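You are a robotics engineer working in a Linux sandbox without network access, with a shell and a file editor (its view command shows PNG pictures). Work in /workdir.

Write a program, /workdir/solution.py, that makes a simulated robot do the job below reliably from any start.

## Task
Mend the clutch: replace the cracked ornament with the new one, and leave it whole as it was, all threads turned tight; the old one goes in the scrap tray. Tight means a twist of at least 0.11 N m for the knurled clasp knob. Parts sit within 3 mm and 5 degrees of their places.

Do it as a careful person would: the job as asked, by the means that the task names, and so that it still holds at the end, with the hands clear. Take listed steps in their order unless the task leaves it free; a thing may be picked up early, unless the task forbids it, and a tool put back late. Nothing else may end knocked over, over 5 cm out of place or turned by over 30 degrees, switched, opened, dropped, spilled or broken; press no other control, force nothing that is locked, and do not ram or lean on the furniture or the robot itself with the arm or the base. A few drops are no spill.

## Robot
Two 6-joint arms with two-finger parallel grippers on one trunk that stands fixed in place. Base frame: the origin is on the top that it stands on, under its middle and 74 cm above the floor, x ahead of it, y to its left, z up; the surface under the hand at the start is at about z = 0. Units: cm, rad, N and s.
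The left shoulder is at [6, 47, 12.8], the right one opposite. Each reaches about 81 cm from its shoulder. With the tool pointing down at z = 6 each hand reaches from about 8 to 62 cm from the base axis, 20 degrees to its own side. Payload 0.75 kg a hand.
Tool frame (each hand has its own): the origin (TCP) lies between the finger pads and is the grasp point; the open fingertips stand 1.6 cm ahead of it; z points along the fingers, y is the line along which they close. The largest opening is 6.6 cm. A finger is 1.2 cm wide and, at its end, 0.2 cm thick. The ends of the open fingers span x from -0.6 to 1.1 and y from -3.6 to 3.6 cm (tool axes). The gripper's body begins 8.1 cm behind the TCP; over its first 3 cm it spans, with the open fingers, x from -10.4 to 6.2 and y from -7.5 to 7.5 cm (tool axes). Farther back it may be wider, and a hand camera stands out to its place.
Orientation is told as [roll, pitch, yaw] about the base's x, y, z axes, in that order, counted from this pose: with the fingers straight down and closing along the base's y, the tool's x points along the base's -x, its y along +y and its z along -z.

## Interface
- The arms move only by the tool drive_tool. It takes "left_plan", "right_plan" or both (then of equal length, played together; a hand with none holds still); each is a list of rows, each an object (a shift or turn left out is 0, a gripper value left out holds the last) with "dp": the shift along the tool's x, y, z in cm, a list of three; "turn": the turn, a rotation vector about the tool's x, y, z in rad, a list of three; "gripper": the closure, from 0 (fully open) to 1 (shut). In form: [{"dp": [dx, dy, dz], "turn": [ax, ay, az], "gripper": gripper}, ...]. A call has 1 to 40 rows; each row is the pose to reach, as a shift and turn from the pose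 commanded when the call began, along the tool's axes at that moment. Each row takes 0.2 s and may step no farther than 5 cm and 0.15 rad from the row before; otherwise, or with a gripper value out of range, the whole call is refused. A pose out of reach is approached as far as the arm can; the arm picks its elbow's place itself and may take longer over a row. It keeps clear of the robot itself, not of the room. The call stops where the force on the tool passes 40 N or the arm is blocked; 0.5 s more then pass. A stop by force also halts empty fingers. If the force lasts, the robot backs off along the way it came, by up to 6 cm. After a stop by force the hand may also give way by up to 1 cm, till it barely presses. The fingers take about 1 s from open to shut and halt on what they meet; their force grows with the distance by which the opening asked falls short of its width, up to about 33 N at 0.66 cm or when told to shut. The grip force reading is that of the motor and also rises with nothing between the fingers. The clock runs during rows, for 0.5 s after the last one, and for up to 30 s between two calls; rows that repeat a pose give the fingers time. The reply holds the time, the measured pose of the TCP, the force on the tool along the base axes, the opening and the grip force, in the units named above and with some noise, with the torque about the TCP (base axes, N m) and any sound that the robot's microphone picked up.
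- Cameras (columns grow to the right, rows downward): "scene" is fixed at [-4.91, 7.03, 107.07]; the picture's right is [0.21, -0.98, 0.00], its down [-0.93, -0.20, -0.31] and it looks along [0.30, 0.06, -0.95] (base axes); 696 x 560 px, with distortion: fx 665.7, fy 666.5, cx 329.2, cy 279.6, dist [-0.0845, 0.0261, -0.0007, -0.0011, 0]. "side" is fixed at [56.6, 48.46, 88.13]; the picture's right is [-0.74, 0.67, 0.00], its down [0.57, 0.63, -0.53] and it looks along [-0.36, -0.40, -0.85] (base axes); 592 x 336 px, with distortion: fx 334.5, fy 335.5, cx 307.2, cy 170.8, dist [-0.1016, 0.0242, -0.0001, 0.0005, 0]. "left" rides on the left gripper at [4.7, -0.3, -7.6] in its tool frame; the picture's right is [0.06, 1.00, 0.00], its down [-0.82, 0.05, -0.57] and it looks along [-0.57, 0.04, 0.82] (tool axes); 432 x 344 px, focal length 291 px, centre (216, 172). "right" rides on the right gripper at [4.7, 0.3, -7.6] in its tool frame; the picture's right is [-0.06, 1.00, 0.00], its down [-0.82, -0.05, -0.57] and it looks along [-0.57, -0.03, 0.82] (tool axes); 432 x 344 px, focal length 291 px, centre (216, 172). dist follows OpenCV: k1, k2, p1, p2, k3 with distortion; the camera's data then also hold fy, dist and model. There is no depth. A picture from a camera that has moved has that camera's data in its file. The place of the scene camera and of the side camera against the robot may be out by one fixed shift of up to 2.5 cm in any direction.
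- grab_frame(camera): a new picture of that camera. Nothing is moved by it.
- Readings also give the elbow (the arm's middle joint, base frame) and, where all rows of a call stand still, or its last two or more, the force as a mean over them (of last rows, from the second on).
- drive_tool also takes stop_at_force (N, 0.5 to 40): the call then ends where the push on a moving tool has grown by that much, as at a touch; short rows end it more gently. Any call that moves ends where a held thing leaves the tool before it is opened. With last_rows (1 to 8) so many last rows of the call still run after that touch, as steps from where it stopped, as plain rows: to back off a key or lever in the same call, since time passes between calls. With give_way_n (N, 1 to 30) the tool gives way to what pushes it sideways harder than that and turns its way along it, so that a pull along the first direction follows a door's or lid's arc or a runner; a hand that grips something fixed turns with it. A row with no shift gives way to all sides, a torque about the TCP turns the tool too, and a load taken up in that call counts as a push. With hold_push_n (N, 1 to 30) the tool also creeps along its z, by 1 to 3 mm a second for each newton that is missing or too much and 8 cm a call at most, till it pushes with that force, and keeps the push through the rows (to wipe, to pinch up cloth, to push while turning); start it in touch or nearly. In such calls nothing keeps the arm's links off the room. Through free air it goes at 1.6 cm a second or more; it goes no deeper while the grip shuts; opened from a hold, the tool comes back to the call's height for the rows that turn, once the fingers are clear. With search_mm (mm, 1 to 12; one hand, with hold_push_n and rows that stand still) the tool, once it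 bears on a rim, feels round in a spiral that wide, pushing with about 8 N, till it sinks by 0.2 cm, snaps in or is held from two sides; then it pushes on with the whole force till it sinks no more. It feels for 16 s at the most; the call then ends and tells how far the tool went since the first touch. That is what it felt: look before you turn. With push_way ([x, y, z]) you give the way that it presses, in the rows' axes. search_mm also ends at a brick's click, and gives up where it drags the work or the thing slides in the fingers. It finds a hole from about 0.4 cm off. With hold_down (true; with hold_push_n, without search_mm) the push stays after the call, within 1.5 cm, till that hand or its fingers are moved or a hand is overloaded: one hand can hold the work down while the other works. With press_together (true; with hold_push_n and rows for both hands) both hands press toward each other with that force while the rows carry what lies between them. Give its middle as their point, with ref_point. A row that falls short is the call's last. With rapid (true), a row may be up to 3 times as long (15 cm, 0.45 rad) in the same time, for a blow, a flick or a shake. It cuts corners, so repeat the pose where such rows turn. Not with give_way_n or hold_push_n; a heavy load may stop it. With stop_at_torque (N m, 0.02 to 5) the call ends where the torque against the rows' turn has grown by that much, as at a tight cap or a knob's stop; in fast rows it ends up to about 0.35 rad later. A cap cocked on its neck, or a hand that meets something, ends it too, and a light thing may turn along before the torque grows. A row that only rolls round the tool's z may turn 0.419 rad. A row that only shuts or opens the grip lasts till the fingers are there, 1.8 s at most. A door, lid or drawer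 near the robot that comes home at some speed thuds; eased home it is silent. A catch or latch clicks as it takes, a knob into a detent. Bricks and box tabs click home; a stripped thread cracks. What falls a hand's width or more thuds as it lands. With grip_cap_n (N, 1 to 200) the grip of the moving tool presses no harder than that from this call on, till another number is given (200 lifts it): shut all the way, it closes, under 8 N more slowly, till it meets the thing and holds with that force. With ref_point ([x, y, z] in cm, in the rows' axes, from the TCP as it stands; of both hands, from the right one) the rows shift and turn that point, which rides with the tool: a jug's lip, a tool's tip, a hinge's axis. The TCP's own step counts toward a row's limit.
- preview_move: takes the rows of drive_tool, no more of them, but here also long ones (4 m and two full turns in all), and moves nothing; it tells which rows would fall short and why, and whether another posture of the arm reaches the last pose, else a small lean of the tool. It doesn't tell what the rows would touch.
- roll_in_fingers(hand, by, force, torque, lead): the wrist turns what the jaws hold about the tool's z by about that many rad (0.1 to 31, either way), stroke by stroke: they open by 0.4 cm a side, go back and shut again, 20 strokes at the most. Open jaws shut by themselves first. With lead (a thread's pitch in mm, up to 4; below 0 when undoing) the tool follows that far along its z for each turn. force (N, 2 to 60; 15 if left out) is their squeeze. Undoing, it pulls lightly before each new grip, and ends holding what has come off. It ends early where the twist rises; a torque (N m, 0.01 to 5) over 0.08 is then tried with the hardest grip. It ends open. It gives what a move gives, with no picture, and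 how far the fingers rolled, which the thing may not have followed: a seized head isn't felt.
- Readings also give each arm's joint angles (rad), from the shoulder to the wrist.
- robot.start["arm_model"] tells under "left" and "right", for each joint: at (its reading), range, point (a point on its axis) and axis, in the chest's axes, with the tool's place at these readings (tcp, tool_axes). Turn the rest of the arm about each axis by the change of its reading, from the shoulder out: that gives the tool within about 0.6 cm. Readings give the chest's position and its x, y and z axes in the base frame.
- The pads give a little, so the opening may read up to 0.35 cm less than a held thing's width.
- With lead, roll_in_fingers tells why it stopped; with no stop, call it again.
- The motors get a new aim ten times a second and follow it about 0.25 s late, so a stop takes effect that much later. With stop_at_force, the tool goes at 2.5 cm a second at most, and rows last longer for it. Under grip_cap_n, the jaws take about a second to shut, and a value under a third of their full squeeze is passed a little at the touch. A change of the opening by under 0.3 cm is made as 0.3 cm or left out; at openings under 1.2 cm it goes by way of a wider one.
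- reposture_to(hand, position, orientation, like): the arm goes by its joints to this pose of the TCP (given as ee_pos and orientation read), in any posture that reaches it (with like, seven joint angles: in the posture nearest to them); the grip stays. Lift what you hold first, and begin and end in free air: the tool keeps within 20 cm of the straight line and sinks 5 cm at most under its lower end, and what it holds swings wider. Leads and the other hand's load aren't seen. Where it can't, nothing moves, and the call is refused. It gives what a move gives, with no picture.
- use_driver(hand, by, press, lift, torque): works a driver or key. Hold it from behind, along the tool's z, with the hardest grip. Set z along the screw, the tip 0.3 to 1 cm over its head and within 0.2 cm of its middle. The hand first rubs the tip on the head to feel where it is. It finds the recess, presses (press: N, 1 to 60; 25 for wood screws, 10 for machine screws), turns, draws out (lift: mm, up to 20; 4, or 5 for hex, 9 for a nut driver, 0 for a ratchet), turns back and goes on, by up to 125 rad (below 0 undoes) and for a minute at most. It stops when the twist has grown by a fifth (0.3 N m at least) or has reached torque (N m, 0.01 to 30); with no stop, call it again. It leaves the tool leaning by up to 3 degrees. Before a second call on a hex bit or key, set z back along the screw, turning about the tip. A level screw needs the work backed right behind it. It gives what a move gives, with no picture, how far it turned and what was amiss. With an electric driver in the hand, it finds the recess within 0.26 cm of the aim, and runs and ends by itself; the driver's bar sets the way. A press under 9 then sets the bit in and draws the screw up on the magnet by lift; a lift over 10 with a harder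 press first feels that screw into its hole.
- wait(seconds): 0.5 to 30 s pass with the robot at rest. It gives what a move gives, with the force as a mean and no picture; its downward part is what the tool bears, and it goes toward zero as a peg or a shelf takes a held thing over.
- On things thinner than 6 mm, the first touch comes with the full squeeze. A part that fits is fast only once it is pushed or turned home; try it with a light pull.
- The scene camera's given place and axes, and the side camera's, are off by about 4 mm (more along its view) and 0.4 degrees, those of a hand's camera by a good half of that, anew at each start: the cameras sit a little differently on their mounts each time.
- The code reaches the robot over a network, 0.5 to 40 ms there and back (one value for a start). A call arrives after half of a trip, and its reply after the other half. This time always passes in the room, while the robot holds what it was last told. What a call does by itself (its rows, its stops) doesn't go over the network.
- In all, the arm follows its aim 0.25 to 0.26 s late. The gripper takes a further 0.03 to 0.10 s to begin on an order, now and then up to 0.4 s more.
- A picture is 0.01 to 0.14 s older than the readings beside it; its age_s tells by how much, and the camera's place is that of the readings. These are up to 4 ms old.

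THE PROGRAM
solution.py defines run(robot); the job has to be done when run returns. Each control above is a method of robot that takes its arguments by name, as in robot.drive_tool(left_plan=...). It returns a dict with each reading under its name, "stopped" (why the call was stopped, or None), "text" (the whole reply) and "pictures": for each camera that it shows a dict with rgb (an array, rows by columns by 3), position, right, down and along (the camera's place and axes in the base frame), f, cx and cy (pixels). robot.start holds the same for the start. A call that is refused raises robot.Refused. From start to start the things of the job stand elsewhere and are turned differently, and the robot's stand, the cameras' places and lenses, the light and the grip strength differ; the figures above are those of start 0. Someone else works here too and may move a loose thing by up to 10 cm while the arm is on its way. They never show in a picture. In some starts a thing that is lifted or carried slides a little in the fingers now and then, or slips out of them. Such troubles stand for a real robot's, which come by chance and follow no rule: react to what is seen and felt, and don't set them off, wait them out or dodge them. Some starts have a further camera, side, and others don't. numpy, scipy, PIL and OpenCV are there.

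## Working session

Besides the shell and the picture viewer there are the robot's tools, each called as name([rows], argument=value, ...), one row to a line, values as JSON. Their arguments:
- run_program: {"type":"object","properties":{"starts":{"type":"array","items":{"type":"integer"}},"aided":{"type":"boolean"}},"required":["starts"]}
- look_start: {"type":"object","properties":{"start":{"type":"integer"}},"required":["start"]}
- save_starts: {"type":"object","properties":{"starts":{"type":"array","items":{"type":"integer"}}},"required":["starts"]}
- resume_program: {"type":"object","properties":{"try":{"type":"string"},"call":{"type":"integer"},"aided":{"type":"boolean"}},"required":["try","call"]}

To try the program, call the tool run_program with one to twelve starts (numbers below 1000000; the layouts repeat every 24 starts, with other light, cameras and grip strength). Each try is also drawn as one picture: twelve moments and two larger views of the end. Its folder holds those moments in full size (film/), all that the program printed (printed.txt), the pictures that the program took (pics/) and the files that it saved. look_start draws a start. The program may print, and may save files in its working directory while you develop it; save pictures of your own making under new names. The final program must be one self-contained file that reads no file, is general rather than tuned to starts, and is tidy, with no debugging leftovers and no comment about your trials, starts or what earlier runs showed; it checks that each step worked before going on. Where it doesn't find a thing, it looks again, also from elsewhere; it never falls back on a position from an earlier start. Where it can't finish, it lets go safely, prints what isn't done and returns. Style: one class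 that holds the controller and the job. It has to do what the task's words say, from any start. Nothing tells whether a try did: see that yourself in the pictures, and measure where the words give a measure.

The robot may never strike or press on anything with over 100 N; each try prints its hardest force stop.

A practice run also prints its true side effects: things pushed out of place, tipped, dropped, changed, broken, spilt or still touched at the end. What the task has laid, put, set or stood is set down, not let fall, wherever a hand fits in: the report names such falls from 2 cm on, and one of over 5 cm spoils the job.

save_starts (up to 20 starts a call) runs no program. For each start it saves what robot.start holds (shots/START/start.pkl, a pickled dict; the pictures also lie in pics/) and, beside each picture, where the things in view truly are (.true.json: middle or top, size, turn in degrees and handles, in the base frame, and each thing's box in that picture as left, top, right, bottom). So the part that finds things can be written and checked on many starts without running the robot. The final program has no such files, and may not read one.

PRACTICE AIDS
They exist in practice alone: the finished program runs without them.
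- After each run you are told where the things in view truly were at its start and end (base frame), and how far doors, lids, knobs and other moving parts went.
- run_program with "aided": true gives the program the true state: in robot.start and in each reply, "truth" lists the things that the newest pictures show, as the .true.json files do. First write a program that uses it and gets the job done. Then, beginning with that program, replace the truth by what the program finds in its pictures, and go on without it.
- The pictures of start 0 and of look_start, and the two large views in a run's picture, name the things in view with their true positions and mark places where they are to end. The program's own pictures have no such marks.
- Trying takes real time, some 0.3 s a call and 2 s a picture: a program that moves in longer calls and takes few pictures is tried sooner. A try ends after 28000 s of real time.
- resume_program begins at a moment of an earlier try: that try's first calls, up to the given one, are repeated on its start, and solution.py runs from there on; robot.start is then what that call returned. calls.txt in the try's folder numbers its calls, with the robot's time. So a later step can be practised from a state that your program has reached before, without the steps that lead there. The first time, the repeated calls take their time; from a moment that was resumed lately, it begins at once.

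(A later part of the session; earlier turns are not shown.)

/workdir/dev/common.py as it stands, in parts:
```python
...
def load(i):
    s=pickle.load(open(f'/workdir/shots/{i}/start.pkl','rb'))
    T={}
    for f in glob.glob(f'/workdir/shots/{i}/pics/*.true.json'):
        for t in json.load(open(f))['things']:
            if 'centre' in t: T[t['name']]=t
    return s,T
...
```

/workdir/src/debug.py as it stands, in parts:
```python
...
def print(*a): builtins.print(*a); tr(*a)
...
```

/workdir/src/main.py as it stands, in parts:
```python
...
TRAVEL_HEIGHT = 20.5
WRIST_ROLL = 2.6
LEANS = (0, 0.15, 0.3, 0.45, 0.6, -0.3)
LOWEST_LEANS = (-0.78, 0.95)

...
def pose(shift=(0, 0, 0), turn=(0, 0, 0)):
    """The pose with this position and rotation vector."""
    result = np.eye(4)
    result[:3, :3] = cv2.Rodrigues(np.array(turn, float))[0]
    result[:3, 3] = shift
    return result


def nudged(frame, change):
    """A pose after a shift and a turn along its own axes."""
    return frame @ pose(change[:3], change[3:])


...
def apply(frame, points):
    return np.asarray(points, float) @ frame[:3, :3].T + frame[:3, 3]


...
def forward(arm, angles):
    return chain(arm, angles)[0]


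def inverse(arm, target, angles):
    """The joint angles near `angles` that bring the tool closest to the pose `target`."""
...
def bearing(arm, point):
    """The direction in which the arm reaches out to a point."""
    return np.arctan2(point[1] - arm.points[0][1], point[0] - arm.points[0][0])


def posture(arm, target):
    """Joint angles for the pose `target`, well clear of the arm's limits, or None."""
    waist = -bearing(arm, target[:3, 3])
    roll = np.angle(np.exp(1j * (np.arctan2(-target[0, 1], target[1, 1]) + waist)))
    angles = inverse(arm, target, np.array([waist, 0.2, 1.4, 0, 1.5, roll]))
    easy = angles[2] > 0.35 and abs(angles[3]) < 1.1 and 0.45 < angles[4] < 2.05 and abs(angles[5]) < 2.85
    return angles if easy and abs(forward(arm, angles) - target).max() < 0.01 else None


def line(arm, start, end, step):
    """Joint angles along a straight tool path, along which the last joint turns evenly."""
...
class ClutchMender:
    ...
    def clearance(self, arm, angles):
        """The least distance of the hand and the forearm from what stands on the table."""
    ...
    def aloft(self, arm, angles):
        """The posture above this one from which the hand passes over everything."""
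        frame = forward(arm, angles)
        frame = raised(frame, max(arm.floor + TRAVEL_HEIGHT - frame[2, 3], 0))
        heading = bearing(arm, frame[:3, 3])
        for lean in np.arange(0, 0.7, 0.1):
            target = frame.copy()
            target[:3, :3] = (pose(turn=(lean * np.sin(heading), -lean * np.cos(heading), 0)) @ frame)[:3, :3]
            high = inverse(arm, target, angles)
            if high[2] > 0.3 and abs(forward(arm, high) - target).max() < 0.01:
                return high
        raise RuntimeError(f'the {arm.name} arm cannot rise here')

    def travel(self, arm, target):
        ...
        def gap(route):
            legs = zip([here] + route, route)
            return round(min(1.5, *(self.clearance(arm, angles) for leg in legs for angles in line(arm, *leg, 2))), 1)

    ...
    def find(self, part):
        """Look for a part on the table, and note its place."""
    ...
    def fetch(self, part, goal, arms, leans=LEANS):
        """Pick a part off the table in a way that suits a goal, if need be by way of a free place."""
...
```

```bash
cd /workdir; sed -n 960,1420p src/main.py
```

```text
        eye = inv(place(fit.x))[:3, 3]
        if part is self.knob and eye[2] < -0.5 * norm(eye):
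            found.score += 30 if hole_contrast(picture, place(fit.x)) > 1.5 else -30
        if part is self.new:
            starts = [np.r_[fit.x[:3] + depth * eye / 10,
                            turn_of(pose(turn=tilt * guess[1, :3]) @ pose(turn=(0, 0, spin * STONE_STEP)))]
                      for depth in (-0.3, 0, 0.3) for spin in np.arange(-0.5, 0.5, 1 / 16)
                      for tilt in (np.arange(-0.6, 0.65, 0.1) if arm.part else [0])]
            fit = fit_stones(picture, image, place, prior + spread(0, (0, 0, 1)), starts)
            found.score += 2 * fit.hits
            if fit.share > 0.55 and fit.hits > 10:
                found.frame, found.good = nudged(guess, fit.x), True
            elif arm.part:
                found.good = False
        return found

    def watch_held(self, arm, picture):
        """Measure anew how the part sits in the fingers; the ornaments swivel between them."""
        if arm.part is self.new:
            found = self.fit_part(arm, picture, arm.part, arm.held, spread(0.3, 0.2))
        else:
            found = self.fit_part(arm, picture, arm.part, arm.gripped, spread(0.2, 0.01))
        if found.good:
            arm.held = found.frame
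        return found.good

    def watch_both(self, arm, touched=False):
        """Measure the held part and the clutch in one picture; tells whether both were made out."""
        picture = self.grab(arm.name)
        return self.watch_held(arm, picture) & self.watch_clutch(arm, picture, touched)

    def spot(self, arm, part):
        """Note where and how a part lies on the table by the hand's camera; tells whether it was seen."""
        picture, tool = self.grab(arm.name), self.tool(arm)
        view = overhead(picture, tool @ arm.mount, (*part.place[:2], arm.floor + HALF_HEIGHT), 14, 0.08)
        for point in sorted(patches(view, part), key=lambda point: norm(point - part.place)):
            fits = []
            for rest in part.rests:
                rock = 0.002 if rest is part.rests[0] else 0.06
                axes = np.kron(np.eye(2), rest[:3, :3])
                prior = axes.T @ spread((0.4, 0.4, 0.25), (rock, rock, 0.3)) @ axes
                guess = inv(tool) @ pose((*point[:2], arm.floor)) @ rest
                fits.append(self.fit_part(arm, picture, part, guess, prior))
            fits[0].score += 5
            found = max(fits, key=lambda fit: fit.score)
            if found.good:
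                part.rest = tool @ found.frame
                part.place = part.rest[:3, 3]
                return True
        return False

    def height_on_stud(self, arm, part):
        """How high above its seat a part sits on the stud, or None if it is not seen there."""
        for turn in (0, 0.8):
            self.face(arm, self.seat(arm, part)[:3, 3], 15, turn)
            picture = self.grab(arm.name)
            if self.watch_clutch(arm, picture, True):
                guess = inv(self.tool(arm)) @ self.seat(arm, part, 0.2)
                found = self.fit_part(arm, picture, part, guess, spread((0.05, 0.05, 0.3), 0.01))
                miss = (inv(guess) @ found.frame)[:3, 3]
                if found.good and norm(miss[:2]) < 0.5:
                    return miss[2] + 0.2
        return None

    # Handling

    def seat(self, arm, part, height=0.0):
        """The pose of a part on the stud, `height` above its seat."""
        return arm.clutch @ pose((0, 0, part.seat + height))

    def pick_up(self, arm, part, lean):
        """Take a part off the table and lift it a little; tells whether it stood the right way up.

        An overturned part is only turned toward standing and put down again.
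        """
        self.use(arm)
        self.open_to(arm, FULL_OPENING)
        seen = False
        for _ in range(5):
            if not seen:
                self.face(arm, part.place * (1, 1, 0) + (0, 0, arm.floor + HALF_HEIGHT), 20)
                if not self.spot(arm, part):
                    raise RuntimeError(f'the {part.name} is not where it was')
            expected, standing = part.rest, part is self.old or part.rest[2, 2] > 0.9
            if standing:
                target = self.grip_pose(arm, part, part.place, lean)
            else:
                target, release = self.righting_grip(arm, part)
            self.travel(arm, raised(target, 3))
            self.settle(arm, raised(target, 3), 0.3)
            seen = self.spot(arm, part)
            moved = part.rest - expected
            if seen and norm(moved[:3, 3]) < 0.8 and (part is self.old or norm(moved[:3, 2]) < 0.3):
                break
        else:
            raise RuntimeError(f'the {part.name} does not keep still')
        target = pose(moved[:3, 3]) @ target
        self.settle(arm, raised(target, 1))
        self.slide(arm, apply(inv(target), part.place), pose(part.place), 0, 0.12, 0.4)
        self.grasp(arm, part, pose(part.place) if standing else part.rest)
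        self.shift(arm, 3)
        if not standing:
            self.set_aside(arm, release)
        elif part is not self.old and not self.watch_held(arm, self.grab(arm.name)):
            raise RuntimeError(f'the {part.name} does not sit well in the fingers')
        return standing

    def hover(self, arm, point, lean):
        """Bring the held part to just above a point."""
        target = raised(self.grip_pose(arm, arm.part, point, lean, arm.held[:3, 3]), 3.5)
        self.travel(arm, target)
        self.settle(arm, target, 0.4)

    def put_down(self, arm, point):
        """Lower the held part till it rests at the point below it, let go and rise."""
        part = arm.part
        self.slide(arm, arm.held[:3, 3], pose(point), -1.5, 0.4, 0.4)
        frame = self.tool(arm) @ arm.held
        if frame[2, 2] < 0.5:
            self.shift(arm, 0, -1.5 * frame[:2, 2])  # on its rim: roll it on toward its foot
        part.place = frame[:3, 3]
        self.open_to(arm, part.width + 1.6)
        self.shift(arm, 5)

    def set_aside(self, arm, lean=None):
        """Put the held part on a free place of the table, standing unless another lean is asked for."""
        if lean is None:
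            lean = np.clip(np.arctan2(-arm.gripped[0, 2], -arm.gripped[2, 2]), *LOWEST_LEANS)
        point = self.free_spot(arm, arm.part, lean)
        self.hover(arm, point, lean)
        self.put_down(arm, point)

    def fetch(self, part, goal, arms, leans=LEANS):
        """Pick a part off the table in a way that suits a goal, if need be by way of a free place."""
        for _ in range(6):
            plan = self.plan(part, [part.place, goal], arms, leans)
            first = plan or self.plan(part, [part.place], self.arms)
            if not first:
                break
            if self.pick_up(first.arm, part, first.lean):
                if plan:
                    return plan
                self.set_aside(first.arm)
        raise RuntimeError(f'no arm can take the {part.name} there')

    def reach_stud(self, arm, part, lean, height=0.0):
        """Put the open fingers round a part that sits on the stud."""
        self.open_to(arm, FULL_OPENING)
        origin = self.seat(arm, part, height)
        target = self.grip_pose(arm, part, origin[:3, 3], lean)
        self.travel(arm, raised(target, 3))
        if not self.watch_clutch(arm, touched=True):
            raise RuntimeError('the clutch is not made out from close by')
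        self.settle(arm, pose((self.seat(arm, part, height) - origin)[:3, 3]) @ raised(target, 1.2))
        self.watch_clutch(arm)
        if not self.slide(arm, part.grip, self.seat(arm, part, height), 0):
            raise RuntimeError(f'the fingers do not get round the {part.name}')

    def lift_off(self, arm):
        """Draw the held part off the stud; tells whether it came, without the clutch."""
        middle, resting = arm.held[:3, 3], arm.clutch
        start = self.foot(arm)[2] + HALF_HEIGHT
        for rise in (0.6, STUD_LENGTH + HALF_HEIGHT + 0.9 - start):
            risen = self.slide(arm, middle, resting, start + rise, 0.15)
            self.watch_both(arm, True)
            if not risen or (arm.clutch - resting)[2, 3] > 0.5 * rise:
                self.slide(arm, middle, resting, start - 0.1, 0.2)
                self.watch_clutch(arm, touched=True)
                return False
        return True

    def offer(self, arm, yaw, lean):
        """Lower the held part onto the stud till it rests there."""
        part = arm.part

        def target(rise):
            middle = self.seat(arm, part, STUD_LENGTH + HALF_HEIGHT - part.seat + rise)[:3, 3]
            frame = hand_pose(middle, yaw, lean, arm.held[:3, 3])
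            held = inv(arm.clutch) @ frame @ arm.held
            askew = np.cross(held[:3, 2], (0, 0, 1))
            if part is self.new:
                askew[2] = -np.angle(complex(*held[:2, 0]) ** 12) / 12
            return pose(middle, arm.clutch[:3, :3] @ askew) @ pose(-middle) @ frame

        def look(touched=False):
            if not self.watch_both(arm, touched):
                raise RuntimeError(f'the {part.name} and the stud are not made out')
            if (inv(arm.gripped) @ arm.held)[2, 2] < np.cos(0.3):
                raise RuntimeError(f'the {part.name} has swivelled in the fingers')
            return apply(arm.held, (0, 0, -HALF_HEIGHT))

        self.travel(arm, target(2))
        for _ in range(4):
            look(True)
            self.settle(arm, target(1.5))
            self.slide(arm, look(), arm.clutch, STUD_LENGTH + 0.35)
            foot = look()
            self.centre(arm, foot, arm.clutch, 0.06)
            self.slide(arm, foot, arm.clutch, STUD_LENGTH - 0.5, 0.1, 0.18)
            foot = look(True)
            if self.caught(arm):
                return
            self.slide(arm, foot, arm.clutch, STUD_LENGTH + 1, 1.0, 0.4)
        raise RuntimeError(f'the {part.name} does not go onto the stud')

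    def caught(self, arm):
        """Whether the stud has entered the part that was lowered onto it.

        The knob's distance from the camera is uncertain, but the height at which it rests is not.
        """
        foot = self.foot(arm)
        if arm.part is self.new:
            return foot[2] < STUD_LENGTH - 0.25 and norm(foot[:2]) < 0.3
        ray = (inv(arm.clutch) @ self.tool(arm) @ (arm.held - arm.mount))[:3, 3]
        astray = norm((foot + ray * (self.knob.seat + THREAD_LENGTH - HALF_HEIGHT - foot[2]) / ray[2])[:2])
        if 0.18 < astray < 0.4:
            arm.gripped = pose((arm.held - arm.mount)[:3, 3] * (STUD_LENGTH - foot[2]) / ray[2]) @ arm.held
        return astray <= 0.18

    # Turning the knob

    def regrip(self, arm, angle, offset=0.1):
        """Open, roll the wrist to an angle and grip the knob again, `offset` off the tool's axis."""
        grip = (offset, 0, self.knob.grip[2])
        seat = self.seat(arm, self.knob, np.clip(self.undone / THREAD_ANGLE, 0, 1) * THREAD_LENGTH)
        self.open_to(arm, self.knob.width + 1.6)
        self.roll(arm, angle)
        if abs(apply(inv(seat) @ self.tool(arm), grip)[2]) > 0.25:
            self.slide(arm, grip, seat, 0, 0.2)
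        self.centre(arm, grip, seat, 0.11)
        self.grasp(arm, self.knob, seat)

    def stroke(self, arm, angle, step=0.4, **options):
        """Turn the gripped knob by rolling the wrist to an angle; tells whether it got there."""
        before = self.angles(arm)[5]
        free = self.roll(arm, angle, step, **options)
        self.undone += self.angles(arm)[5] - before
        return free

    def start_thread(self, arm, yaw):
        """Set the held knob on the stud and turn it in, till a light pull shows that it has taken."""
        for _ in range(3):
            self.offer(arm, yaw, 0)
            self.undone = THREAD_ANGLE
            self.shift(arm, -0.15)
            self.stroke(arm, max(arm.command[5] - np.pi, -WRIST_ROLL), 0.15, stop_at_torque=0.1)
            if not self.lift_off(arm):
                return
        raise RuntimeError('the thread does not take the knob')

    def tighten(self, arm):
        """Turn the knob on by small steps; returns the twist that it took, less the wrist's own."""
        self.open_to(arm, self.knob.width + 1.6)
        self.roll(arm, 1.0)
        drag = np.mean([self.roll(arm, 0.95 - 0.05 * count) * self.twist(arm) for count in range(6)])
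        self.regrip(arm, arm.command[5], 0.3)
        twists = [0.0]
        for _ in range(16):
            self.stroke(arm, arm.command[5] - 0.05)
            twists.append(self.twist(arm) - drag)
            borne = np.convolve(twists, (0.5, 0.5)).max()
            if borne > AMPLY_TIGHT or twists[-1] < borne - 0.1:
                break
        return borne

    # The job

    def survey(self, again):
        if again:
            self.cameras.reverse()
        self.map_table()
        seen = self.clutch = self.search('clutch', PLATE_HEIGHT + TOP, None, clutch_on)
        arm = self.nearest(self.clutch[:3, 3])
        self.find_tray()
        self.use(arm)
        self.skew = np.clip((arm.clutch - seen)[:3, 3] * (1, 1, 0), -3, 3)
        self.tray = pose(self.skew) @ self.tray
        self.table.points += self.skew

    def take_knob_off(self, again):
        knob, arm = self.knob, self.nearest(self.clutch[:3, 3])
        self.use(arm)
        if again and self.undone > THREAD_ANGLE and self.height_on_stud(arm, knob) is None:
            self.find(knob)
            return
        self.reach_stud(arm, knob, 0, min(self.undone / THREAD_ANGLE, 1) * THREAD_LENGTH)
        if self.undone < 0.5:
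            self.regrip(arm, arm.command[5] - 0.3, 0.3)
            self.stroke(arm, arm.command[5] + 0.6, 0.1)
        for extra in (1.5, 10, 20, 35):
            while not arm.part or self.undone < THREAD_ANGLE + extra:
                self.regrip(arm, -WRIST_ROLL)
                self.stroke(arm, WRIST_ROLL)
            if self.lift_off(arm):
                self.set_aside(arm)
                return
        raise RuntimeError('the knob does not come off')

    def scrap_old_ornament(self, again):
        old, arm = self.old, self.nearest(self.clutch[:3, 3])
        self.use(arm)
        if again and old.place is not None and self.height_on_stud(arm, old) is None:
            self.find_tray()
            self.find(old)
            if self.in_tray(old.place):
                return
            plan = self.fetch(old, self.tray[:3, 3] + (0, 0, HALF_HEIGHT), self.arms)
        else:
            plan = self.take_old_ornament_off()
        arm = plan.arm
        for _ in range(5):
            point = np.r_[self.tray[:2, 3], arm.floor + TRAY_FLOOR + HALF_HEIGHT]
            self.hover(arm, point, plan.lean)
            seen = tray_on(self.hand_view(arm, point, TRAY_RIM), self.tray)
            if seen is None:
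                self.find_tray()
                continue
            self.tray = seen
            if norm(seen[:2, 3] - point[:2]) < 1.2:
                break
        else:
            raise RuntimeError('the tray does not keep still')
        self.put_down(arm, point)
        self.face(arm, point, 22)
        if not any(self.in_tray(point) for point in patches(self.hand_view(arm, point, TRAY_FLOOR + HALF_HEIGHT), old)):
            raise RuntimeError('the cracked ornament is not seen in the tray')

    def in_tray(self, point):
        return box_distance(point, self.tray, (*TRAY_HALF, 50)) < -1

    def take_old_ornament_off(self):
        """Get the cracked ornament into a hand that can take it to the tray; returns the plan."""
        old = self.old
        start, goal = apply(self.clutch, (0, 0, old.seat)), self.tray[:3, 3] + (0, 0, HALF_HEIGHT)
        plan = self.plan(old, [start, goal], self.arms)
        first = plan or self.plan(old, [start], self.arms)
        if not first:
            raise RuntimeError('no arm can take the cracked ornament')
        self.use(first.arm)
        self.reach_stud(first.arm, old, first.lean)
        self.grasp(first.arm, old, self.seat(first.arm, old))
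        if not self.lift_off(first.arm):
            raise RuntimeError('the cracked ornament sticks on the stud')
        if plan:
            return plan
        self.set_aside(first.arm)
        return self.fetch(old, goal, self.arms)

    def fit_new_ornament(self, again):
        new, arm = self.new, self.nearest(self.clutch[:3, 3])
        if again and new.place is not None:
            self.use(arm)
            if self.height_on_stud(arm, new) is not None:
                return
        self.find(new)
        plan = self.fetch(new, apply(self.clutch, (0, 0, new.seat)), self.arms)
        arm = plan.arm
        self.offer(arm, plan.yaws[1], plan.lean)
        self.slide(arm, apply(arm.held, (0, 0, -HALF_HEIGHT)), arm.clutch, -0.5, 0.15)
        self.open_to(arm, new.width + 1.6)
        self.shift(arm, 4)
        height = self.height_on_stud(arm, new)
        if height is None or height > 0.4:
            raise RuntimeError('the new ornament is not seen on its seat')

    def put_knob_on(self, again):
        knob, arm = self.knob, self.nearest(self.clutch[:3, 3])
        self.use(arm)
        height = self.height_on_stud(arm, knob) if again else None
        if height is None:
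            if again or knob.place is None:
                self.find(knob)
            plan = self.fetch(knob, apply(self.clutch, (0, 0, knob.seat)), [arm], [0])
            self.start_thread(arm, plan.yaws[1])
        else:
            self.undone = np.clip(self.undone, 0, THREAD_ANGLE)
            self.reach_stud(arm, knob, 0, height)
        free = True
        while free or self.tighten(arm) < TIGHT:
            if self.undone < -0.4 * THREAD_ANGLE:
                self.undone = THREAD_ANGLE
                raise RuntimeError('the knob does not turn tight')
            self.regrip(arm, WRIST_ROLL)
            step = 0.4 if self.undone > 2 * WRIST_ROLL + 3 else 0.14
            free = self.stroke(arm, -WRIST_ROLL, step, stop_at_torque=0.1)
        self.open_to(arm, FULL_OPENING)
        self.shift(arm, 4)
        height = self.height_on_stud(arm, knob)
        if self.undone > 2 * np.pi and (height is None or height > 0.25):
            self.take_knob_off(False)
            raise RuntimeError('the knob jammed on its thread')

    def let_go(self):
        """Get both hands empty and clear of the work without dropping anything."""
        for arm in self.arms:
            try:
                if arm.part:
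                    foot = self.foot(arm)
                    if norm(foot[:2]) > 0.4 or foot[2] > STUD_LENGTH - 0.05:
                        self.set_aside(arm)
            except RuntimeError as trouble:
                print(f'{trouble}.')
            try:
                if arm.part:
                    self.put_down(arm, (self.tool(arm) @ arm.held)[:3, 3] * (1, 1, 0))
                self.open_to(arm, FULL_OPENING)
                self.park(arm)
            except RuntimeError as trouble:
                print(f'{trouble}.')

    def mend(self):
        steps = [('find the clutch and the tray', self.survey),
                 ('take the knob off', self.take_knob_off),
                 ('put the cracked ornament in the tray', self.scrap_old_ornament),
                 ('fit the new ornament', self.fit_new_ornament),
                 ('screw the knob on tight', self.put_knob_on)]
        failures = 0
        while steps and failures < 6:
            try:
                steps[0][1](failures > 0)
                steps, failures = steps[1:], 0
            except RuntimeError as trouble:
                print(f'Could not {steps[0][0]}: {trouble}.')
                failures += 1
                self.let_go()
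        self.let_go()
        print('Not done: ' + '; '.join(name for name, _ in steps) + '.' if steps else 'The clutch is mended.')


def run(robot):
    ClutchMender(robot).mend()
```

```bash
cd /workdir; cat src/debug.py; cat src/mk.sh; cat src/e3.py; ls src dev; head -30 runs/020_start2/trace.txt
```

```text
# ================================================================ development wrapper
import pickle, sys, time, traceback
import builtins
TRACE = open('trace.txt', 'w')
def tr(*a): builtins.print(*a, file=TRACE, flush=True)
def print(*a): builtins.print(*a); tr(*a)
np.set_printoptions(precision=2, suppress=True, linewidth=200)
class Spy:
    def __init__(s, robot): s.r = robot; s.start = robot.start; s.Refused = robot.Refused; s.log = [('start', {}, robot.start)]; s.truth = {}; s.note(robot.start); s.t = 0
    def note(s, rep):
        for t in rep.get('truth', []):
            if 'centre' in t: s.truth[t['name']] = t
        s.t = rep.get('time', getattr(s, 't', 0))
    def __getattr__(s, name):
        def call(**k):
            rep = getattr(s.r, name)(**k); s.log.append((name, k, rep)); s.note(rep)
            if rep.get('stopped') or any('reach' in key or 'sound' in key or 'hear' in key for key in rep): (tr if 'torque grew' in str(rep.get('stopped')) else print)('      !!', len(s.log) - 1 - s.__dict__.get('extra', 0), name, rep.get('stopped'), [(key[:60], rep[key]) for key in rep if 'reach' in key or 'sound' in key or 'hear' in key])
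            return rep
        return call
def brief(v):
    if isinstance(v, SimpleNamespace):
        if hasattr(v, 'name'): return v.name
        return '{' + ' '.join(f'{k}={brief(x)}' for k, x in vars(v).items() if k not in ('covariance', 'tints', 'points', 'x')) + '}'
    if isinstance(v, np.ndarray): return f'T{v[:3, 3]}z{np.degrees(v[:2, 2]).round(1)}' if v.shape == (4, 4) else str(v) if v.size < 8 else '..'
    if isinstance(v, dict): return '..'
    if isinstance(v, (list, tuple)): return '[' + ','.join(brief(x) for x in v) + ']'
    if isinstance(v, (float, np.floating)): return f'{v:.2f}'
    return '..' if callable(v) else str(v)
FITS = []
_fit = fit_edges; _fs = fit_stones
def fit_edges(*a, **k):
    f = _fit(*a, **k); FITS.append(f); return f
def fit_stones(*a, **k):
    f = _fs(*a, **k); FITS[:] = [f]; return f
QUIET = set('angles tool opening grab holds drive follow move shift clearance look_up choose_yaw broadside aloft seat make_arm fit_clutch adopt fit_part views steer open_to twist load ease foot nearest in_tray roll fixed_view hand_view'.split())
depth = [0]; SNAPS = {}
def trace(name, fn):
    def w(self, *a, **k):
        n = len(self.robot.log); depth[0] += 1; del FITS[:]; out = 'RAISED'
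        arm = a[0] if a and hasattr(a[0], 'mount') else None
        if name.startswith(('watch', 'spot', 'first')) and arm is not None: self.robot.log.append(('state', {'name': name}, {'state': pickle.dumps(arm), 'args': brief(a[1:])})); self.robot.extra = getattr(self.robot, '__dict__').get('extra', 0) + 1
        n -= self.robot.__dict__.get('extra', 0) - (1 if name.startswith(('watch', 'spot', 'first')) and arm is not None else 0)
        if depth[0] <= 4 and n - 1 not in SNAPS: SNAPS[n - 1] = pickle.dumps({k: v for k, v in vars(self).items() if k not in ('robot', 'table')} | {'reading': {k: v for k, v in self.reading.items() if k != 'pictures'}})
        try:
            out = fn(self, *a, **k); return out
        finally:
            depth[0] -= 1; s = ''; r = self.reading; T = self.robot.truth
            if name.startswith(('watch', 'spot', 'first', 'height')) and FITS:
                f = max(FITS, key=lambda f: f.hits); s += f' hits {f.hits:.0f} share {f.share:.2f}'
            if name in ('watch_clutch', 'first_sight') and arm.clutch is not None: s += f' clutch {brief(arm.clutch)} sd {np.sqrt(np.diag(arm.doubt))[12:15]}'
            if name == 'spot' and out is True:
                tn = {'knob': 'knurled clasp knob', 'new ornament': 'ornament'}.get(a[1].name, a[1].name); s += f' rest {a[1].place} axis {a[1].rest[:3, 2]}' + (f' TRUE {T[tn]["centre"]} tilt {T[tn]["tilt"]}' if tn in T else '')
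            if name == 'calibrate': s += f' dq {np.degrees(arm.offsets)} floor {arm.floor:.2f}'
            if name in ('watch_held', 'watch_clutch', 'slide', 'stroke', 'grasp', 'centre') and arm.part and arm.clutch is not None:
                rel = inv(arm.clutch) @ self.tool(arm) @ arm.held
                if name == 'watch_held': s += f' held {brief(arm.held)}'
                tn = {'knob': 'knurled clasp knob', 'new ornament': 'ornament'}.get(arm.part.name, arm.part.name)
                if norm(rel[:2, 3]) < 3:
                    s += f' rel {(self.tool(arm) @ arm.held - arm.clutch)[:3, 3]} tilt {np.degrees(np.arccos(min(rel[2, 2], 1))):.1f}'
                    if tn in T and 'box clutch' in T and 'truth' in r: s += f' TRUE {np.array(T[tn]["centre"]) - T["box clutch"]["centre"] - (0, 0, 4.1)} tilt {T[tn]["tilt"]} yaw {T[tn]["yaw"]} cl {T["box clutch"]["centre"]} {T["box clutch"]["tilt"]}'
                elif tn in T and 'truth' in r: s += f' TRUE {T[tn]["centre"]} tilt {T[tn]["tilt"]}'
            if name in ('stroke', 'grasp'): s += f' undone {self.undone:.1f} tw {self.twist(arm):.2f} open {self.opening(arm)} F {r[arm.name + "_contact_force"]} M {r[arm.name + "_moment"]}'
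            if name == 'settle': s += f' miss {(self.tool(arm) - a[1])[:3, 3]} {np.degrees(turn_of(inv(a[1]) @ self.tool(arm)))}'
            m = len(self.robot.log) - self.robot.__dict__.get('extra', 0)
            if out == 'RAISED' if isinstance(out, str) else name != 'centre' or sys._getframe(1).f_code.co_name != 'slide': (print if name == 'tighten' else tr)(f'{"  " * depth[0]}[{n}-{m - 1} t{self.robot.t:.0f}] {name}({",".join(brief(x) for x in a)}) -> {brief(out)}{s}')
    return w
for _n, _f in list(vars(ClutchMender).items()):
    if callable(_f) and not _n.startswith('_') and _n not in QUIET: setattr(ClutchMender, _n, trace(_n, _f))
def run(robot):
    spy = Spy(robot); t = time.time(); job = None
    try:
        if 'RESUME' in globals():
            job = ClutchMender.__new__(ClutchMender); job.robot = spy; vars(job).update(pickle.load(open(f'/workdir/runs/{RESUME[0]}/job.pkl', 'rb')))
            if len(RESUME) > 1: vars(job).update(pickle.loads(pickle.load(open(f'/workdir/runs/{RESUME[0]}/snaps.pkl', 'rb'))[RESUME[1]]))
            fresh = ClutchMender(SimpleNamespace(start=pickle.load(open(f'/workdir/runs/{RESUME[0]}/log.pkl', 'rb'))[0][2])); spy.log[0] = ('start', {}, fresh.reading)
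            for key in ('old', 'new', 'knob'): vars(getattr(job, key)).update({k: v for k, v in vars(getattr(fresh, key)).items() if k != 'place'})
        else: job = ClutchMender(spy)
        (experiment if 'experiment' in globals() else ClutchMender.mend)(job)
    except Exception: traceback.print_exc(); print(traceback.format_exc())
    print('real', round(time.time() - t), 'cpu', round(time.process_time()), 'sim', spy.t)
    pickle.dump(SNAPS, open('snaps.pkl', 'wb')); pickle.dump(spy.log, open('log.pkl', 'wb'))
    if job: pickle.dump({k: v for k, v in vars(job).items() if k != 'robot'}, open('job.pkl', 'wb'))
#!/bin/bash
# usage: mk.sh [experiment file]
cd /workdir/src; cat main.py debug.py $1 > ../solution.py; python3 -m py_compile ../solution.py && echo built

RESUME = ('019_start2', 75)
def experiment(job):
    arm = job.arms[1]; knob = job.knob
    job.find(knob)
    for d, turn in ((20, 0), (20, 1), (20, -1), (20, 2), (20, -2), (13, -2), (13, -1), (13, 0), (13, 1), (13, 2)):
        job.face(arm, knob.place, d, turn); job.spot(arm, knob)
    job.fetch(knob, apply(job.clutch, (0, 0, knob.seat)), [arm], [0])
dev:
K.pkl
K2.pkl
V.pkl
V2.pkl
V3.pkl
W.pkl
ba.py
ba2.py
ba3.py
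base.py
c1.py
c2.py
col.py
common.py
f1.py
fing.py
fitgeo.py
g0.png
g1.png
g2.png
g3.png
geo.py
h.png
hy.py
k1.py
k2.py
k3.py
k4.py
k5.py
kin.py
l.png
lg.py
stones.py
stones2.py
stones3.py
t_br.py
t_mask.py
t_stones.py
t_survey.py
v1.py

src:
a_prims.py
debug.py
e0.py
e1.py
e2.py
e3.py
main.py
main_v1.py
main_v2.py
main_v3.py
main_v4.py
mk.sh
    [1-0 t0] park(left,right) -> None
  [1-1 t0] search(knob,1.00,[29.89 -0.65  0.  ],..) -> [ 20.88 -15.43   1.  ]
[1-1 t0] find(knob) -> None
  [2-3 t124] travel(right,T[ 18.13 -20.27  10.7 ]z[0. 0.]) -> None
[2-3 t124] face(right,[ 20.88 -15.43   1.  ],20,0) -> None
[4-4 t124] spot(right,knob) -> True hits 68 share 0.85 rest [ 20.52 -14.83   1.16] axis [0.86 0.48 0.17] TRUE [19.6, -14.7, 1.2] tilt 83
  [5-7 t131] travel(right,T[ 22.69 -19.96  10.86]z[-0.  0.]) -> None
[5-7 t131] face(right,[ 20.52 -14.83   1.16],20,1) -> None
[8-8 t131] spot(right,knob) -> True hits 74 share 0.93 rest [ 20.38 -14.85   1.13] axis [ 0.81  0.59 -0.03] TRUE [19.6, -14.7, 1.2] tilt 83
  [9-11 t139] travel(right,T[ 14.9  -15.81  10.83]z[0. 0.]) -> None
[9-11 t139] face(right,[ 20.38 -14.85   1.13],20,-1) -> None
[12-12 t139] spot(right,knob) -> True hits 72 share 0.90 rest [ 20.69 -14.88   1.25] axis [0.85 0.51 0.17] TRUE [19.6, -14.7, 1.2] tilt 83
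  [13-16 t149] travel(right,T[ 26.04 -16.39  10.95]z[-0.  0.]) -> None
[13-16 t149] face(right,[ 20.69 -14.88   1.25],20,2) -> None
[17-17 t149] spot(right,knob) -> True hits 75 share 0.94 rest [ 20.29 -15.05   1.08] axis [0.87 0.49 0.05] TRUE [19.6, -14.7, 1.2] tilt 83
  [18-21 t161] travel(right,T[ 17.41 -10.29  10.78]z[ 0. -0.]) -> None
[18-21 t161] face(right,[ 20.29 -15.05   1.08],20,-2) -> None
[22-22 t161] spot(right,knob) -> True hits 77 share 0.96 rest [ 20.61 -15.14   1.04] axis [0.86 0.5  0.12] TRUE [19.6, -14.7, 1.2] tilt 83
  [23-23 t163] travel(right,T[ 19.18 -13.76   4.7 ]z[ 0. -0.]) -> None
[23-23 t163] face(right,[ 20.61 -15.14   1.04],13,-2) -> None
[24-24 t163] spot(right,knob) -> True hits 61 share 0.76 rest [ 20.56 -15.05   1.17] axis [0.9  0.43 0.06] TRUE [19.6, -14.7, 1.2] tilt 83
  [25-25 t166] travel(right,T[ 18.59 -15.32   4.83]z[0. 0.]) -> None
[25-25 t166] face(right,[ 20.56 -15.05   1.17],13,-1) -> None
[26-26 t166] spot(right,knob) -> True hits 65 share 0.81 rest [ 20.44 -14.92   1.51] axis [0.86 0.49 0.13] TRUE [19.6, -14.7, 1.2] tilt 83
  [27-27 t169] travel(right,T[ 19.44 -16.63   5.17]z[0. 0.]) -> None
[27-27 t169] face(right,[ 20.44 -14.92   1.51],13,0) -> None
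[28-28 t169] spot(right,knob) -> True hits 61 share 0.76 rest [ 20.46 -14.88   1.47] axis [0.88 0.46 0.1 ] TRUE [19.6, -14.7, 1.2] tilt 83
  [29-29 t172] travel(right,T[ 21.17 -16.73   5.13]z[-0.  0.]) -> None
[29-29 t172] face(right,[ 20.46 -14.88   1.47],13,1) -> None
[30-30 t172] spot(right,knob) -> True hits 69 share 0.86 rest [ 20.38 -14.91   1.28] axis [0.87 0.45 0.19] TRUE [19.6, -14.7, 1.2] tilt 83
```

```bash
cd /workdir; python3 - <<'E'
import pickle, numpy as np
s = pickle.load(open('shots/2/start.pkl','rb'))
for n in ('left','right'):
    m = s['arm_model'][n]
    print(n, m['range'], m['axis'], m['at'])
E
cat dev/lg.py; cat dev/common.py | head -40
```

```text
left [[-3.05433, 3.05433], [-1.81514, 1.22173], [0.0, 0.0], [0.03491, 3.10669], [-3.05433, 3.05433], [-1.8326, 2.19911], [-3.05433, 3.05433]] [[0.0, 0.0, -1.0], [0.7535, 0.6575, 0.0], [0.0, 0.0, 0.0], [0.7535, 0.6575, 0.0], [-0.6279, 0.7196, -0.2966], [0.7535, 0.6574, -0.0002], [0.0128, -0.0144, 0.9998]] [0.85329, -0.02635, 0.00017, 1.29591, 0.00017, 1.89124, 0.85032]
right [[-3.05433, 3.05433], [-1.81514, 1.22173], [0.0, 0.0], [0.03491, 3.10669], [-3.05433, 3.05433], [-1.8326, 2.19911], [-3.05433, 3.05433]] [[0.0, 0.0, 1.0], [-0.8804, 0.4742, 0.0], [0.0, 0.0, 0.0], [-0.8804, 0.4742, 0.0], [0.4344, 0.8065, 0.401], [-0.8808, 0.4735, 0.0019], [-0.0121, -0.0186, -0.9998]] [1.07669, 0.50719, 0.0, 0.65101, 0.00209, 2.00556, 1.06797]
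import sys; sys.path.insert(0,'/workdir/src')
from common import *
import main as M
from main import *
np.set_printoptions(precision=3,suppress=True,linewidth=180)
TN={'knob': 'knurled clasp knob', 'new ornament': 'ornament','cracked ornament':'cracked ornament'}
def frames(run):
    """pictures with the readings before them and the arm state after them"""
    L=rlog(run); out=[]; last=None; n=-1; T={}
    for i,(name,k,r) in enumerate(L):
        if name=='state': continue
        n+=1
        for t in r.get('truth',[]):
            if 'centre' in t: T[t['name']]=t
        if 'left_ee_pos' in r: last=r
        if name=='grab_frame':
            cam=k['camera']; st=None
            if cam in ('left','right'):
                c=[j for j in range(len(L)) if L[j][0]=='state' and pickle.loads(L[j][2]['state']).name==cam]
                nxt=next((j for j in range(i+1,len(L)) if L[j][0]=='drive_tool'),len(L))
                a=[j for j in c if j>nxt]; b=[j for j in c if j<nxt]
                st=(pickle.loads(L[b[-1]][2]['state']) if b else None,pickle.loads(L[a[0]][2]['state']) if a else None)
            out.append(SimpleNamespace(n=n,cam=cam,p=r['pictures'][cam],read=last,T=dict(T),before=st and st[0],after=st and st[1]))
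    return L[0][2],out
class Fake:
    def __init__(s,st): s.start=st
def over(p,pts,c=None,r=90,s=4,col=(255,0,0),gamma=1):
    u=project(p,pts); c=np.round(u.mean(0) if c is None else c).astype(int)
    im=crop((255*(p['rgb']/255.)**gamma).astype(np.uint8),c,r,s)
    for q in (u-c+r+.5)*s-.5: cv2.circle(im,tuple(np.round(q).astype(int)),1,col,-1)
    return im
import pickle, json, glob, numpy as np, cv2
def load(i):
    s=pickle.load(open(f'/workdir/shots/{i}/start.pkl','rb'))
    T={}
    for f in glob.glob(f'/workdir/shots/{i}/pics/*.true.json'):
        for t in json.load(open(f))['things']:
            if 'centre' in t: T[t['name']]=t
    return s,T
def save(p,rgb): cv2.imwrite(p,cv2.cvtColor(np.ascontiguousarray(rgb),cv2.COLOR_RGB2BGR))
def grid(ims,n):
    h=max(i.shape[0] for i in ims); w=max(i.shape[1] for i in ims)
    rows=(len(ims)+n-1)//n
    o=np.zeros((rows*h,n*w,3),np.uint8)
    for k,i in enumerate(ims):
        o[k//n*h:k//n*h+i.shape[0],k%n*w:k%n*w+i.shape[1]]=i
    return o
def proj(p,X):
    X=np.atleast_2d(X)-p['position']
    x=X@p['right']; y=X@p['down']; z=X@p['along']
    x=x/z;y=y/z
    if 'dist' in p:
        k1,k2,p1,p2,k3=p['dist']; r2=x*x+y*y; g=1+k1*r2+k2*r2*r2+k3*r2**3
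        x,y=x*g+2*p1*x*y+p2*(r2+2*x*x), y*g+p1*(r2+2*y*y)+2*p2*x*y
    return np.c_[p['cx']+p['f']*x,p['cy']+p.get('fy',p['f'])*y]
def crop(im,c,r,s):
    im=cv2.copyMakeBorder(im,300,300,300,300,0)
    u,v=int(round(c[0]))+300,int(round(c[1]))+300
    u=np.clip(u,r,im.shape[1]-r);v=np.clip(v,r,im.shape[0]-r)
    return cv2.resize(im[v-r:v+r,u-r:u+r],None,fx=s,fy=s,interpolation=cv2.INTER_CUBIC)
def rlog(d): return pickle.load(open(glob.glob(f'/workdir/runs/{d}*/log.pkl')[0],'rb'))
def pics(L,cam=None):
    return [(t,c,p) for t,r in L for c,p in r.get('pictures',{}).items() if cam is None or c in cam]
```

```bash
cd /workdir; cp src/main.py src/main_v5.py; python3 - <<'E'
import re
p='src/main.py'; s=open(p).read()
def rep(a,b):
    global s
    assert s.count(a)==1,(s.count(a),a)
    s=s.replace(a,b)
rep('''WRIST_ROLL = 2.6
''','''WRIST_ROLL = 2.6
JOINT_RANGES = np.array([(-3.05, 3.05), (-1.8, 1.22), (0.2, 3.1), (-1.25, 1.25), (0.3, 2.2), (-3.05, 3.05)])
''')
rep('''def posture(arm, target):
    """Joint angles for the pose `target`, well clear of the arm's limits, or None."""
    waist = -bearing(arm, target[:3, 3])
    roll = np.angle(np.exp(1j * (np.arctan2(-target[0, 1], target[1, 1]) + waist)))
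    angles = inverse(arm, target, np.array([waist, 0.2, 1.4, 0, 1.5, roll]))
    easy = angles[2] > 0.35 and abs(angles[3]) < 1.1 and 0.45 < angles[4] < 2.05 and abs(angles[5]) < 2.85
    return angles if easy and abs(forward(arm, angles) - target).max() < 0.01 else None
''','''def slack(arm, angles):
    """How far the joints stay from the ends of their useful ranges."""
    return ((angles - arm.offsets - JOINT_RANGES.T).T * (1, -1)).min()


def posture(arm, target, guess=None):
    """Joint angles for the pose `target`, well clear of the arm's limits, or None."""
    waist = -bearing(arm, target[:3, 3])
    roll = np.angle(np.exp(1j * (np.arctan2(-target[0, 1], target[1, 1]) + waist)))
    angles = inverse(arm, target, np.array([waist, 0.2, 1.4, 0, 1.5, roll]) if guess is None else guess)
    return angles if slack(arm, angles) > 0.15 and abs(forward(arm, angles) - target).max() < 0.01 else None
''')
rep('''        for lean in np.arange(0, 0.7, 0.1):
            target = frame.copy()
            target[:3, :3] = (pose(turn=(lean * np.sin(heading), -lean * np.cos(heading), 0)) @ frame)[:3, :3]
            high = inverse(arm, target, angles)
            if high[2] > 0.3 and abs(forward(arm, high) - target).max() < 0.01:
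                return high
        raise RuntimeError(f'the {arm.name} arm cannot rise here')
''','''        outward = Rotation.align_vectors([(np.cos(heading), np.sin(heading), -1)], [frame[:3, 2]])[0].as_rotvec()
        for share in np.linspace(0, 1, 9):
            target = nudged(frame, np.r_[0, 0, 0, share * outward @ frame[:3, :3]])
            high = posture(arm, target, np.r_[angles[:5], np.clip(angles[5], -WRIST_ROLL, WRIST_ROLL)])
            if high is not None:
                return high
        raise RuntimeError(f'the {arm.name} arm cannot rise here')
''')
open(p,'w').write(s)
E
grep -n "def travel" -A24 src/main.py
```

```text
758:    def travel(self, arm, target):
759-        """Go up, over and down to a pose, by way of open ground where the straight line is tight."""
760-        goal, here = posture(arm, target), self.angles(arm) + arm.offsets
761-        if goal is None:
762-            raise RuntimeError(f'the {arm.name} arm does not reach that far')
763-        up, over = self.aloft(arm, here), self.aloft(arm, goal)
764-        routes = [[goal]] * bool(norm((target - self.tool(arm))[:2, 3]) < 4) + [[up, over, goal]]
765-        for share in (0.5, 0.8):
766-            point = (forward(arm, up) * (1 - share) + forward(arm, over) * share)[:3, 3]
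767-            between = posture(arm, hand_pose((22, *point[1:]), bearing(arm, point), 0.3))
768-            routes += [[up, between, over, goal]] if between is not None else []
769-
770-        def gap(route):
771-            legs = zip([here] + route, route)
772-            return round(min(1.5, *(self.clearance(arm, angles) for leg in legs for angles in line(arm, *leg, 2))), 1)
773-
774-        for angles in max(routes, key=gap):
775-            if abs(angles - here).max() > 0.01:
776-                self.move(arm, angles)
777-                here = angles
778-
779-    def park(self, *arms):
780-        for arm in arms:
781-            if abs(self.angles(arm) + arm.offsets - arm.home).max() > 0.15:
782-                self.travel(arm, forward(arm, arm.home))
```

```bash
cd /workdir; python3 - <<'E'
p='src/main.py'; s=open(p).read()
def rep(a,b):
    global s
    assert s.count(a)==1,(s.count(a),a)
    s=s.replace(a,b)
rep("def posture(arm, target, guess=None):","def posture(arm, target):")
rep("np.array([waist, 0.2, 1.4, 0, 1.5, roll]) if guess is None else guess)","np.array([waist, 0.2, 1.4, 0, 1.5, roll]))")
rep('''            high = posture(arm, target, np.r_[angles[:5], np.clip(angles[5], -WRIST_ROLL, WRIST_ROLL)])
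            if high is not None:
                return high
''','''            high = inverse(arm, target, angles)
            if slack(arm, np.r_[high[:5], 0]) > 0.12 and abs(forward(arm, high) - target).max() < 0.01:
                return np.r_[high[:5], np.clip(high[5], -2.9, 2.9)]
''')
rep('''        def gap(route):
            legs = zip([here] + route, route)
            return round(min(1.5, *(self.clearance(arm, angles) for leg in legs for angles in line(arm, *leg, 2))), 1)

        for angles in max(routes, key=gap):''','''        def room(route):
            path = [angles for leg in zip([here] + route, route) for angles in line(arm, *leg, 2)]
            return round(min(min(1.5, self.clearance(arm, angles), 20 * slack(arm, angles)) for angles in path), 1)

        for angles in max(routes, key=room):''')
open(p,'w').write(s)
E
cat > src/e3.py <<'E'

RESUME = ('019_start2', 75)
def experiment(job):
    arm = job.arms[1]; knob = job.knob
    job.find(knob)
    job.fetch(knob, apply(job.clutch, (0, 0, knob.seat)), [arm], [0])
E
src/mk.sh e3.py
```

```text
built
```

resume_program(try="019_start2", call=75, aided=true)

```text
start 2: the program ran to its end; ended at 194 s after 67 calls; force stops 0; side effects: clasp knob is still touched; picture: runs/021_start2/film.png
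truly, at the start (base frame, cm): ornament middle [40.6, -8.0, 1.0], turned 121.0 degrees; knurled clasp knob middle [29.0, 0.0, 15.1], turned -90.0 degrees; cracked ornament middle [29.0, 0.0, 13.1], turned -90.0 degrees; scrap tray top [28.4, 34.4, 0.4], turned -128.0 degrees; box clutch middle [29.0, 0.0, 8.0], turned -90.0 degrees; scrap tray middle [28.4, 34.4, 1.3], turned -128.0 degrees; leaflet middle [60.1, -3.4, 13.3], turned -75.0 degrees
truly, at the end (base frame, cm): ornament middle [40.6, -8.0, 1.0], turned 121.0 degrees; knurled clasp knob middle [17.8, -6.0, 2.7], turned 14.0 degrees; cracked ornament middle [29.0, -0.1, 13.1], turned -90.0 degrees; scrap tray top [28.4, 34.4, 0.4], turned -128.0 degrees; box clutch middle [29.0, -0.1, 8.0], turned -90.0 degrees; scrap tray middle [28.4, 34.4, 1.3], turned -128.0 degrees; leaflet middle [60.1, -3.4, 13.3], turned -75.0 degrees
real 60 cpu 3 sim 194.5
```

```bash
cd /workdir; cat runs/021_start2/trace.txt | cut -c1-230
```

```text
    [1-0 t0] park(left,right) -> None
  [1-1 t0] search(knob,1.00,[29.89 -0.65  0.  ],..) -> [ 20.88 -15.43   1.  ]
[1-1 t0] find(knob) -> None
  [2-1 t0] plan(knob,[[ 20.88 -15.43   1.  ],[29.99 -0.65 15.44]],[right],[0]) -> {arm=right lean=0 yaws=[1.43,-0.11]}
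      [2-1 t0] park(left) -> None
    [2-1 t0] use(right) -> None
      [3-4 t125] travel(right,T[ 18.13 -20.27  10.9 ]z[0. 0.]) -> None
    [3-4 t125] face(right,[ 20.88 -15.43   1.2 ],20) -> None
    [5-5 t125] spot(right,knob) -> True hits 69 share 0.86 rest [ 20.59 -14.85   1.35] axis [0.88 0.45 0.18] TRUE [19.6, -14.7, 1.2] tilt 83
    [6-5 t125] righting_grip(right,knob) -> [T[ 20.1  -15.1    2.33]z[-8.6 -4.4],-0.78]
    [6-9 t135] travel(right,T[ 20.1  -15.1    5.33]z[-8.6 -4.4]) -> None
    [10-11 t136] settle(right,T[ 20.1  -15.1    5.33]z[-8.6 -4.4],0.30) -> None miss [-0.08 -0.2  -0.01] [ 0.02 -0.04  0.23]
    [12-12 t136] spot(right,knob) -> True hits 72 share 0.90 rest [ 20.42 -14.98   1.21] axis [0.89 0.45 0.08] TRUE [19.6, -14.7, 1.2] tilt 83
    [13-21 t143] settle(right,T[ 19.93 -15.23   3.19]z[-8.6 -4.4]) -> None miss [0.08 0.19 0.08] [ 0.11  0.37 -0.08]
    [22-25 t146] slide(right,[0.71 0.   0.87],T[ 20.42 -14.98   1.21]z[0. 0.],0,0.12,0.40) -> True
    [26-26 t147] grasp(right,knob,T[ 20.42 -14.98   1.21]z[51.  25.8]) -> None TRUE [19.6, -14.7, 1.2] tilt 84 undone 42.0 tw -0.04 open 2.3 F [0.8, 1.6, 5.3] M [-0.1, -0.05, -0.02]
      [28-27 t149] free_spot(right,knob,-0.78) -> [19.42 -6.27  1.2 ]
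          [28-27 t149] plan(knob,[[19.42 -6.27  1.2 ]],[right],[-0.78]) -> {arm=right lean=-0.78 yaws=[2.15]}
        [28-27 t149] grip_pose(right,knob,[19.42 -6.27  1.2 ],-0.78,[0.73 0.03 0.85]) -> T[18.83 -5.31  1.29]z[ 22.1 -33.7]
        [28-30 t158] travel(right,T[18.83 -5.31  4.79]z[ 22.1 -33.7]) -> None
        [31-31 t158] settle(right,T[18.83 -5.31  4.79]z[ 22.1 -33.7],0.40) -> None miss [-0.15  0.15  0.2 ] [ 0.59 -0.1  -0.37]
      [28-31 t158] hover(right,[19.42 -6.27  1.2 ],-0.78) -> None
        [32-43 t167] slide(right,[0.73 0.03 0.85],T[19.42 -6.27  1.2 ]z[0. 0.],-1.50,0.40,0.40) -> False TRUE [18.4, -5.9, 1.2] tilt 35
      [32-45 t170] put_down(right,[19.42 -6.27  1.2 ]) -> None
    [28-45 t170] set_aside(right,-0.78) -> None
  [2-45 t170] pick_up(right,knob,0) -> False
  [46-45 t170] plan(knob,[[19.28 -6.35  1.53],[29.99 -0.65 15.44]],[right],[0]) -> {arm=right lean=0 yaws=[2.76,-0.11]}
      [46-45 t170] park(left) -> None
    [46-45 t170] use(right) -> None
      [47-49 t178] travel(right,T[ 17.15 -11.5   10.9 ]z[0. 0.]) -> None
    [47-49 t178] face(right,[19.28 -6.35  1.2 ],20) -> None
    [50-50 t178] spot(right,knob) -> True hits 77 share 0.96 rest [18.98 -5.64  1.31] axis [ 0. -0.  1.] TRUE [18.0, -5.4, 1.0] tilt 0
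      [51-50 t178] plan(knob,[[18.98 -5.64  1.31]],[right],[0]) -> {arm=right lean=0 yaws=[2.47]}
    [51-50 t178] grip_pose(right,knob,[18.98 -5.64  1.31],0) -> T[18.9  -5.57  2.16]z[-0.  0.]
    [51-53 t184] travel(right,T[18.9  -5.57  5.16]z[-0.  0.]) -> None
    [54-55 t186] settle(right,T[18.9  -5.57  5.16]z[-0.  0.],0.30) -> None miss [ 0.01 -0.14  0.04] [ 0.01 -0.   -0.1 ]
    [56-56 t186] spot(right,knob) -> True hits 69 share 0.86 rest [19.06 -5.92  1.66] axis [ 0. -0.  1.] TRUE [18.0, -5.4, 1.0] tilt 0
    [57-57 t187] settle(right,T[18.98 -5.85  3.51]z[-0.  0.]) -> None miss [-0.05 -0.05  0.07] [-0.19 -0.2   0.27]
    [58-64 t192] slide(right,[0.1  0.   0.85],T[19.06 -5.92  1.66]z[0. 0.],0,0.12,0.40) -> True
    [65-65 t193] grasp(right,knob,T[19.06 -5.92  1.66]z[0. 0.]) -> None TRUE [18.0, -5.5, 1.0] tilt 0 undone 42.0 tw -0.03 open 2.4 F [-0.2, -1.8, 2.8] M [0.12, -0.02, -0.03]
    [68-67 t194] watch_held(right,..) -> True hits 51 share 0.96 held T[-0.11  0.    1.05]z[-0.4 -0.3] TRUE [17.8, -6.0, 2.7] tilt 2
  [46-67 t194] pick_up(right,knob,0) -> True
[2-67 t194] fetch(knob,[29.99 -0.65 15.44],[right],[0]) -> {arm=right lean=0 yaws=[2.76,-0.11]}
real 60 cpu 3 sim 194.5
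```

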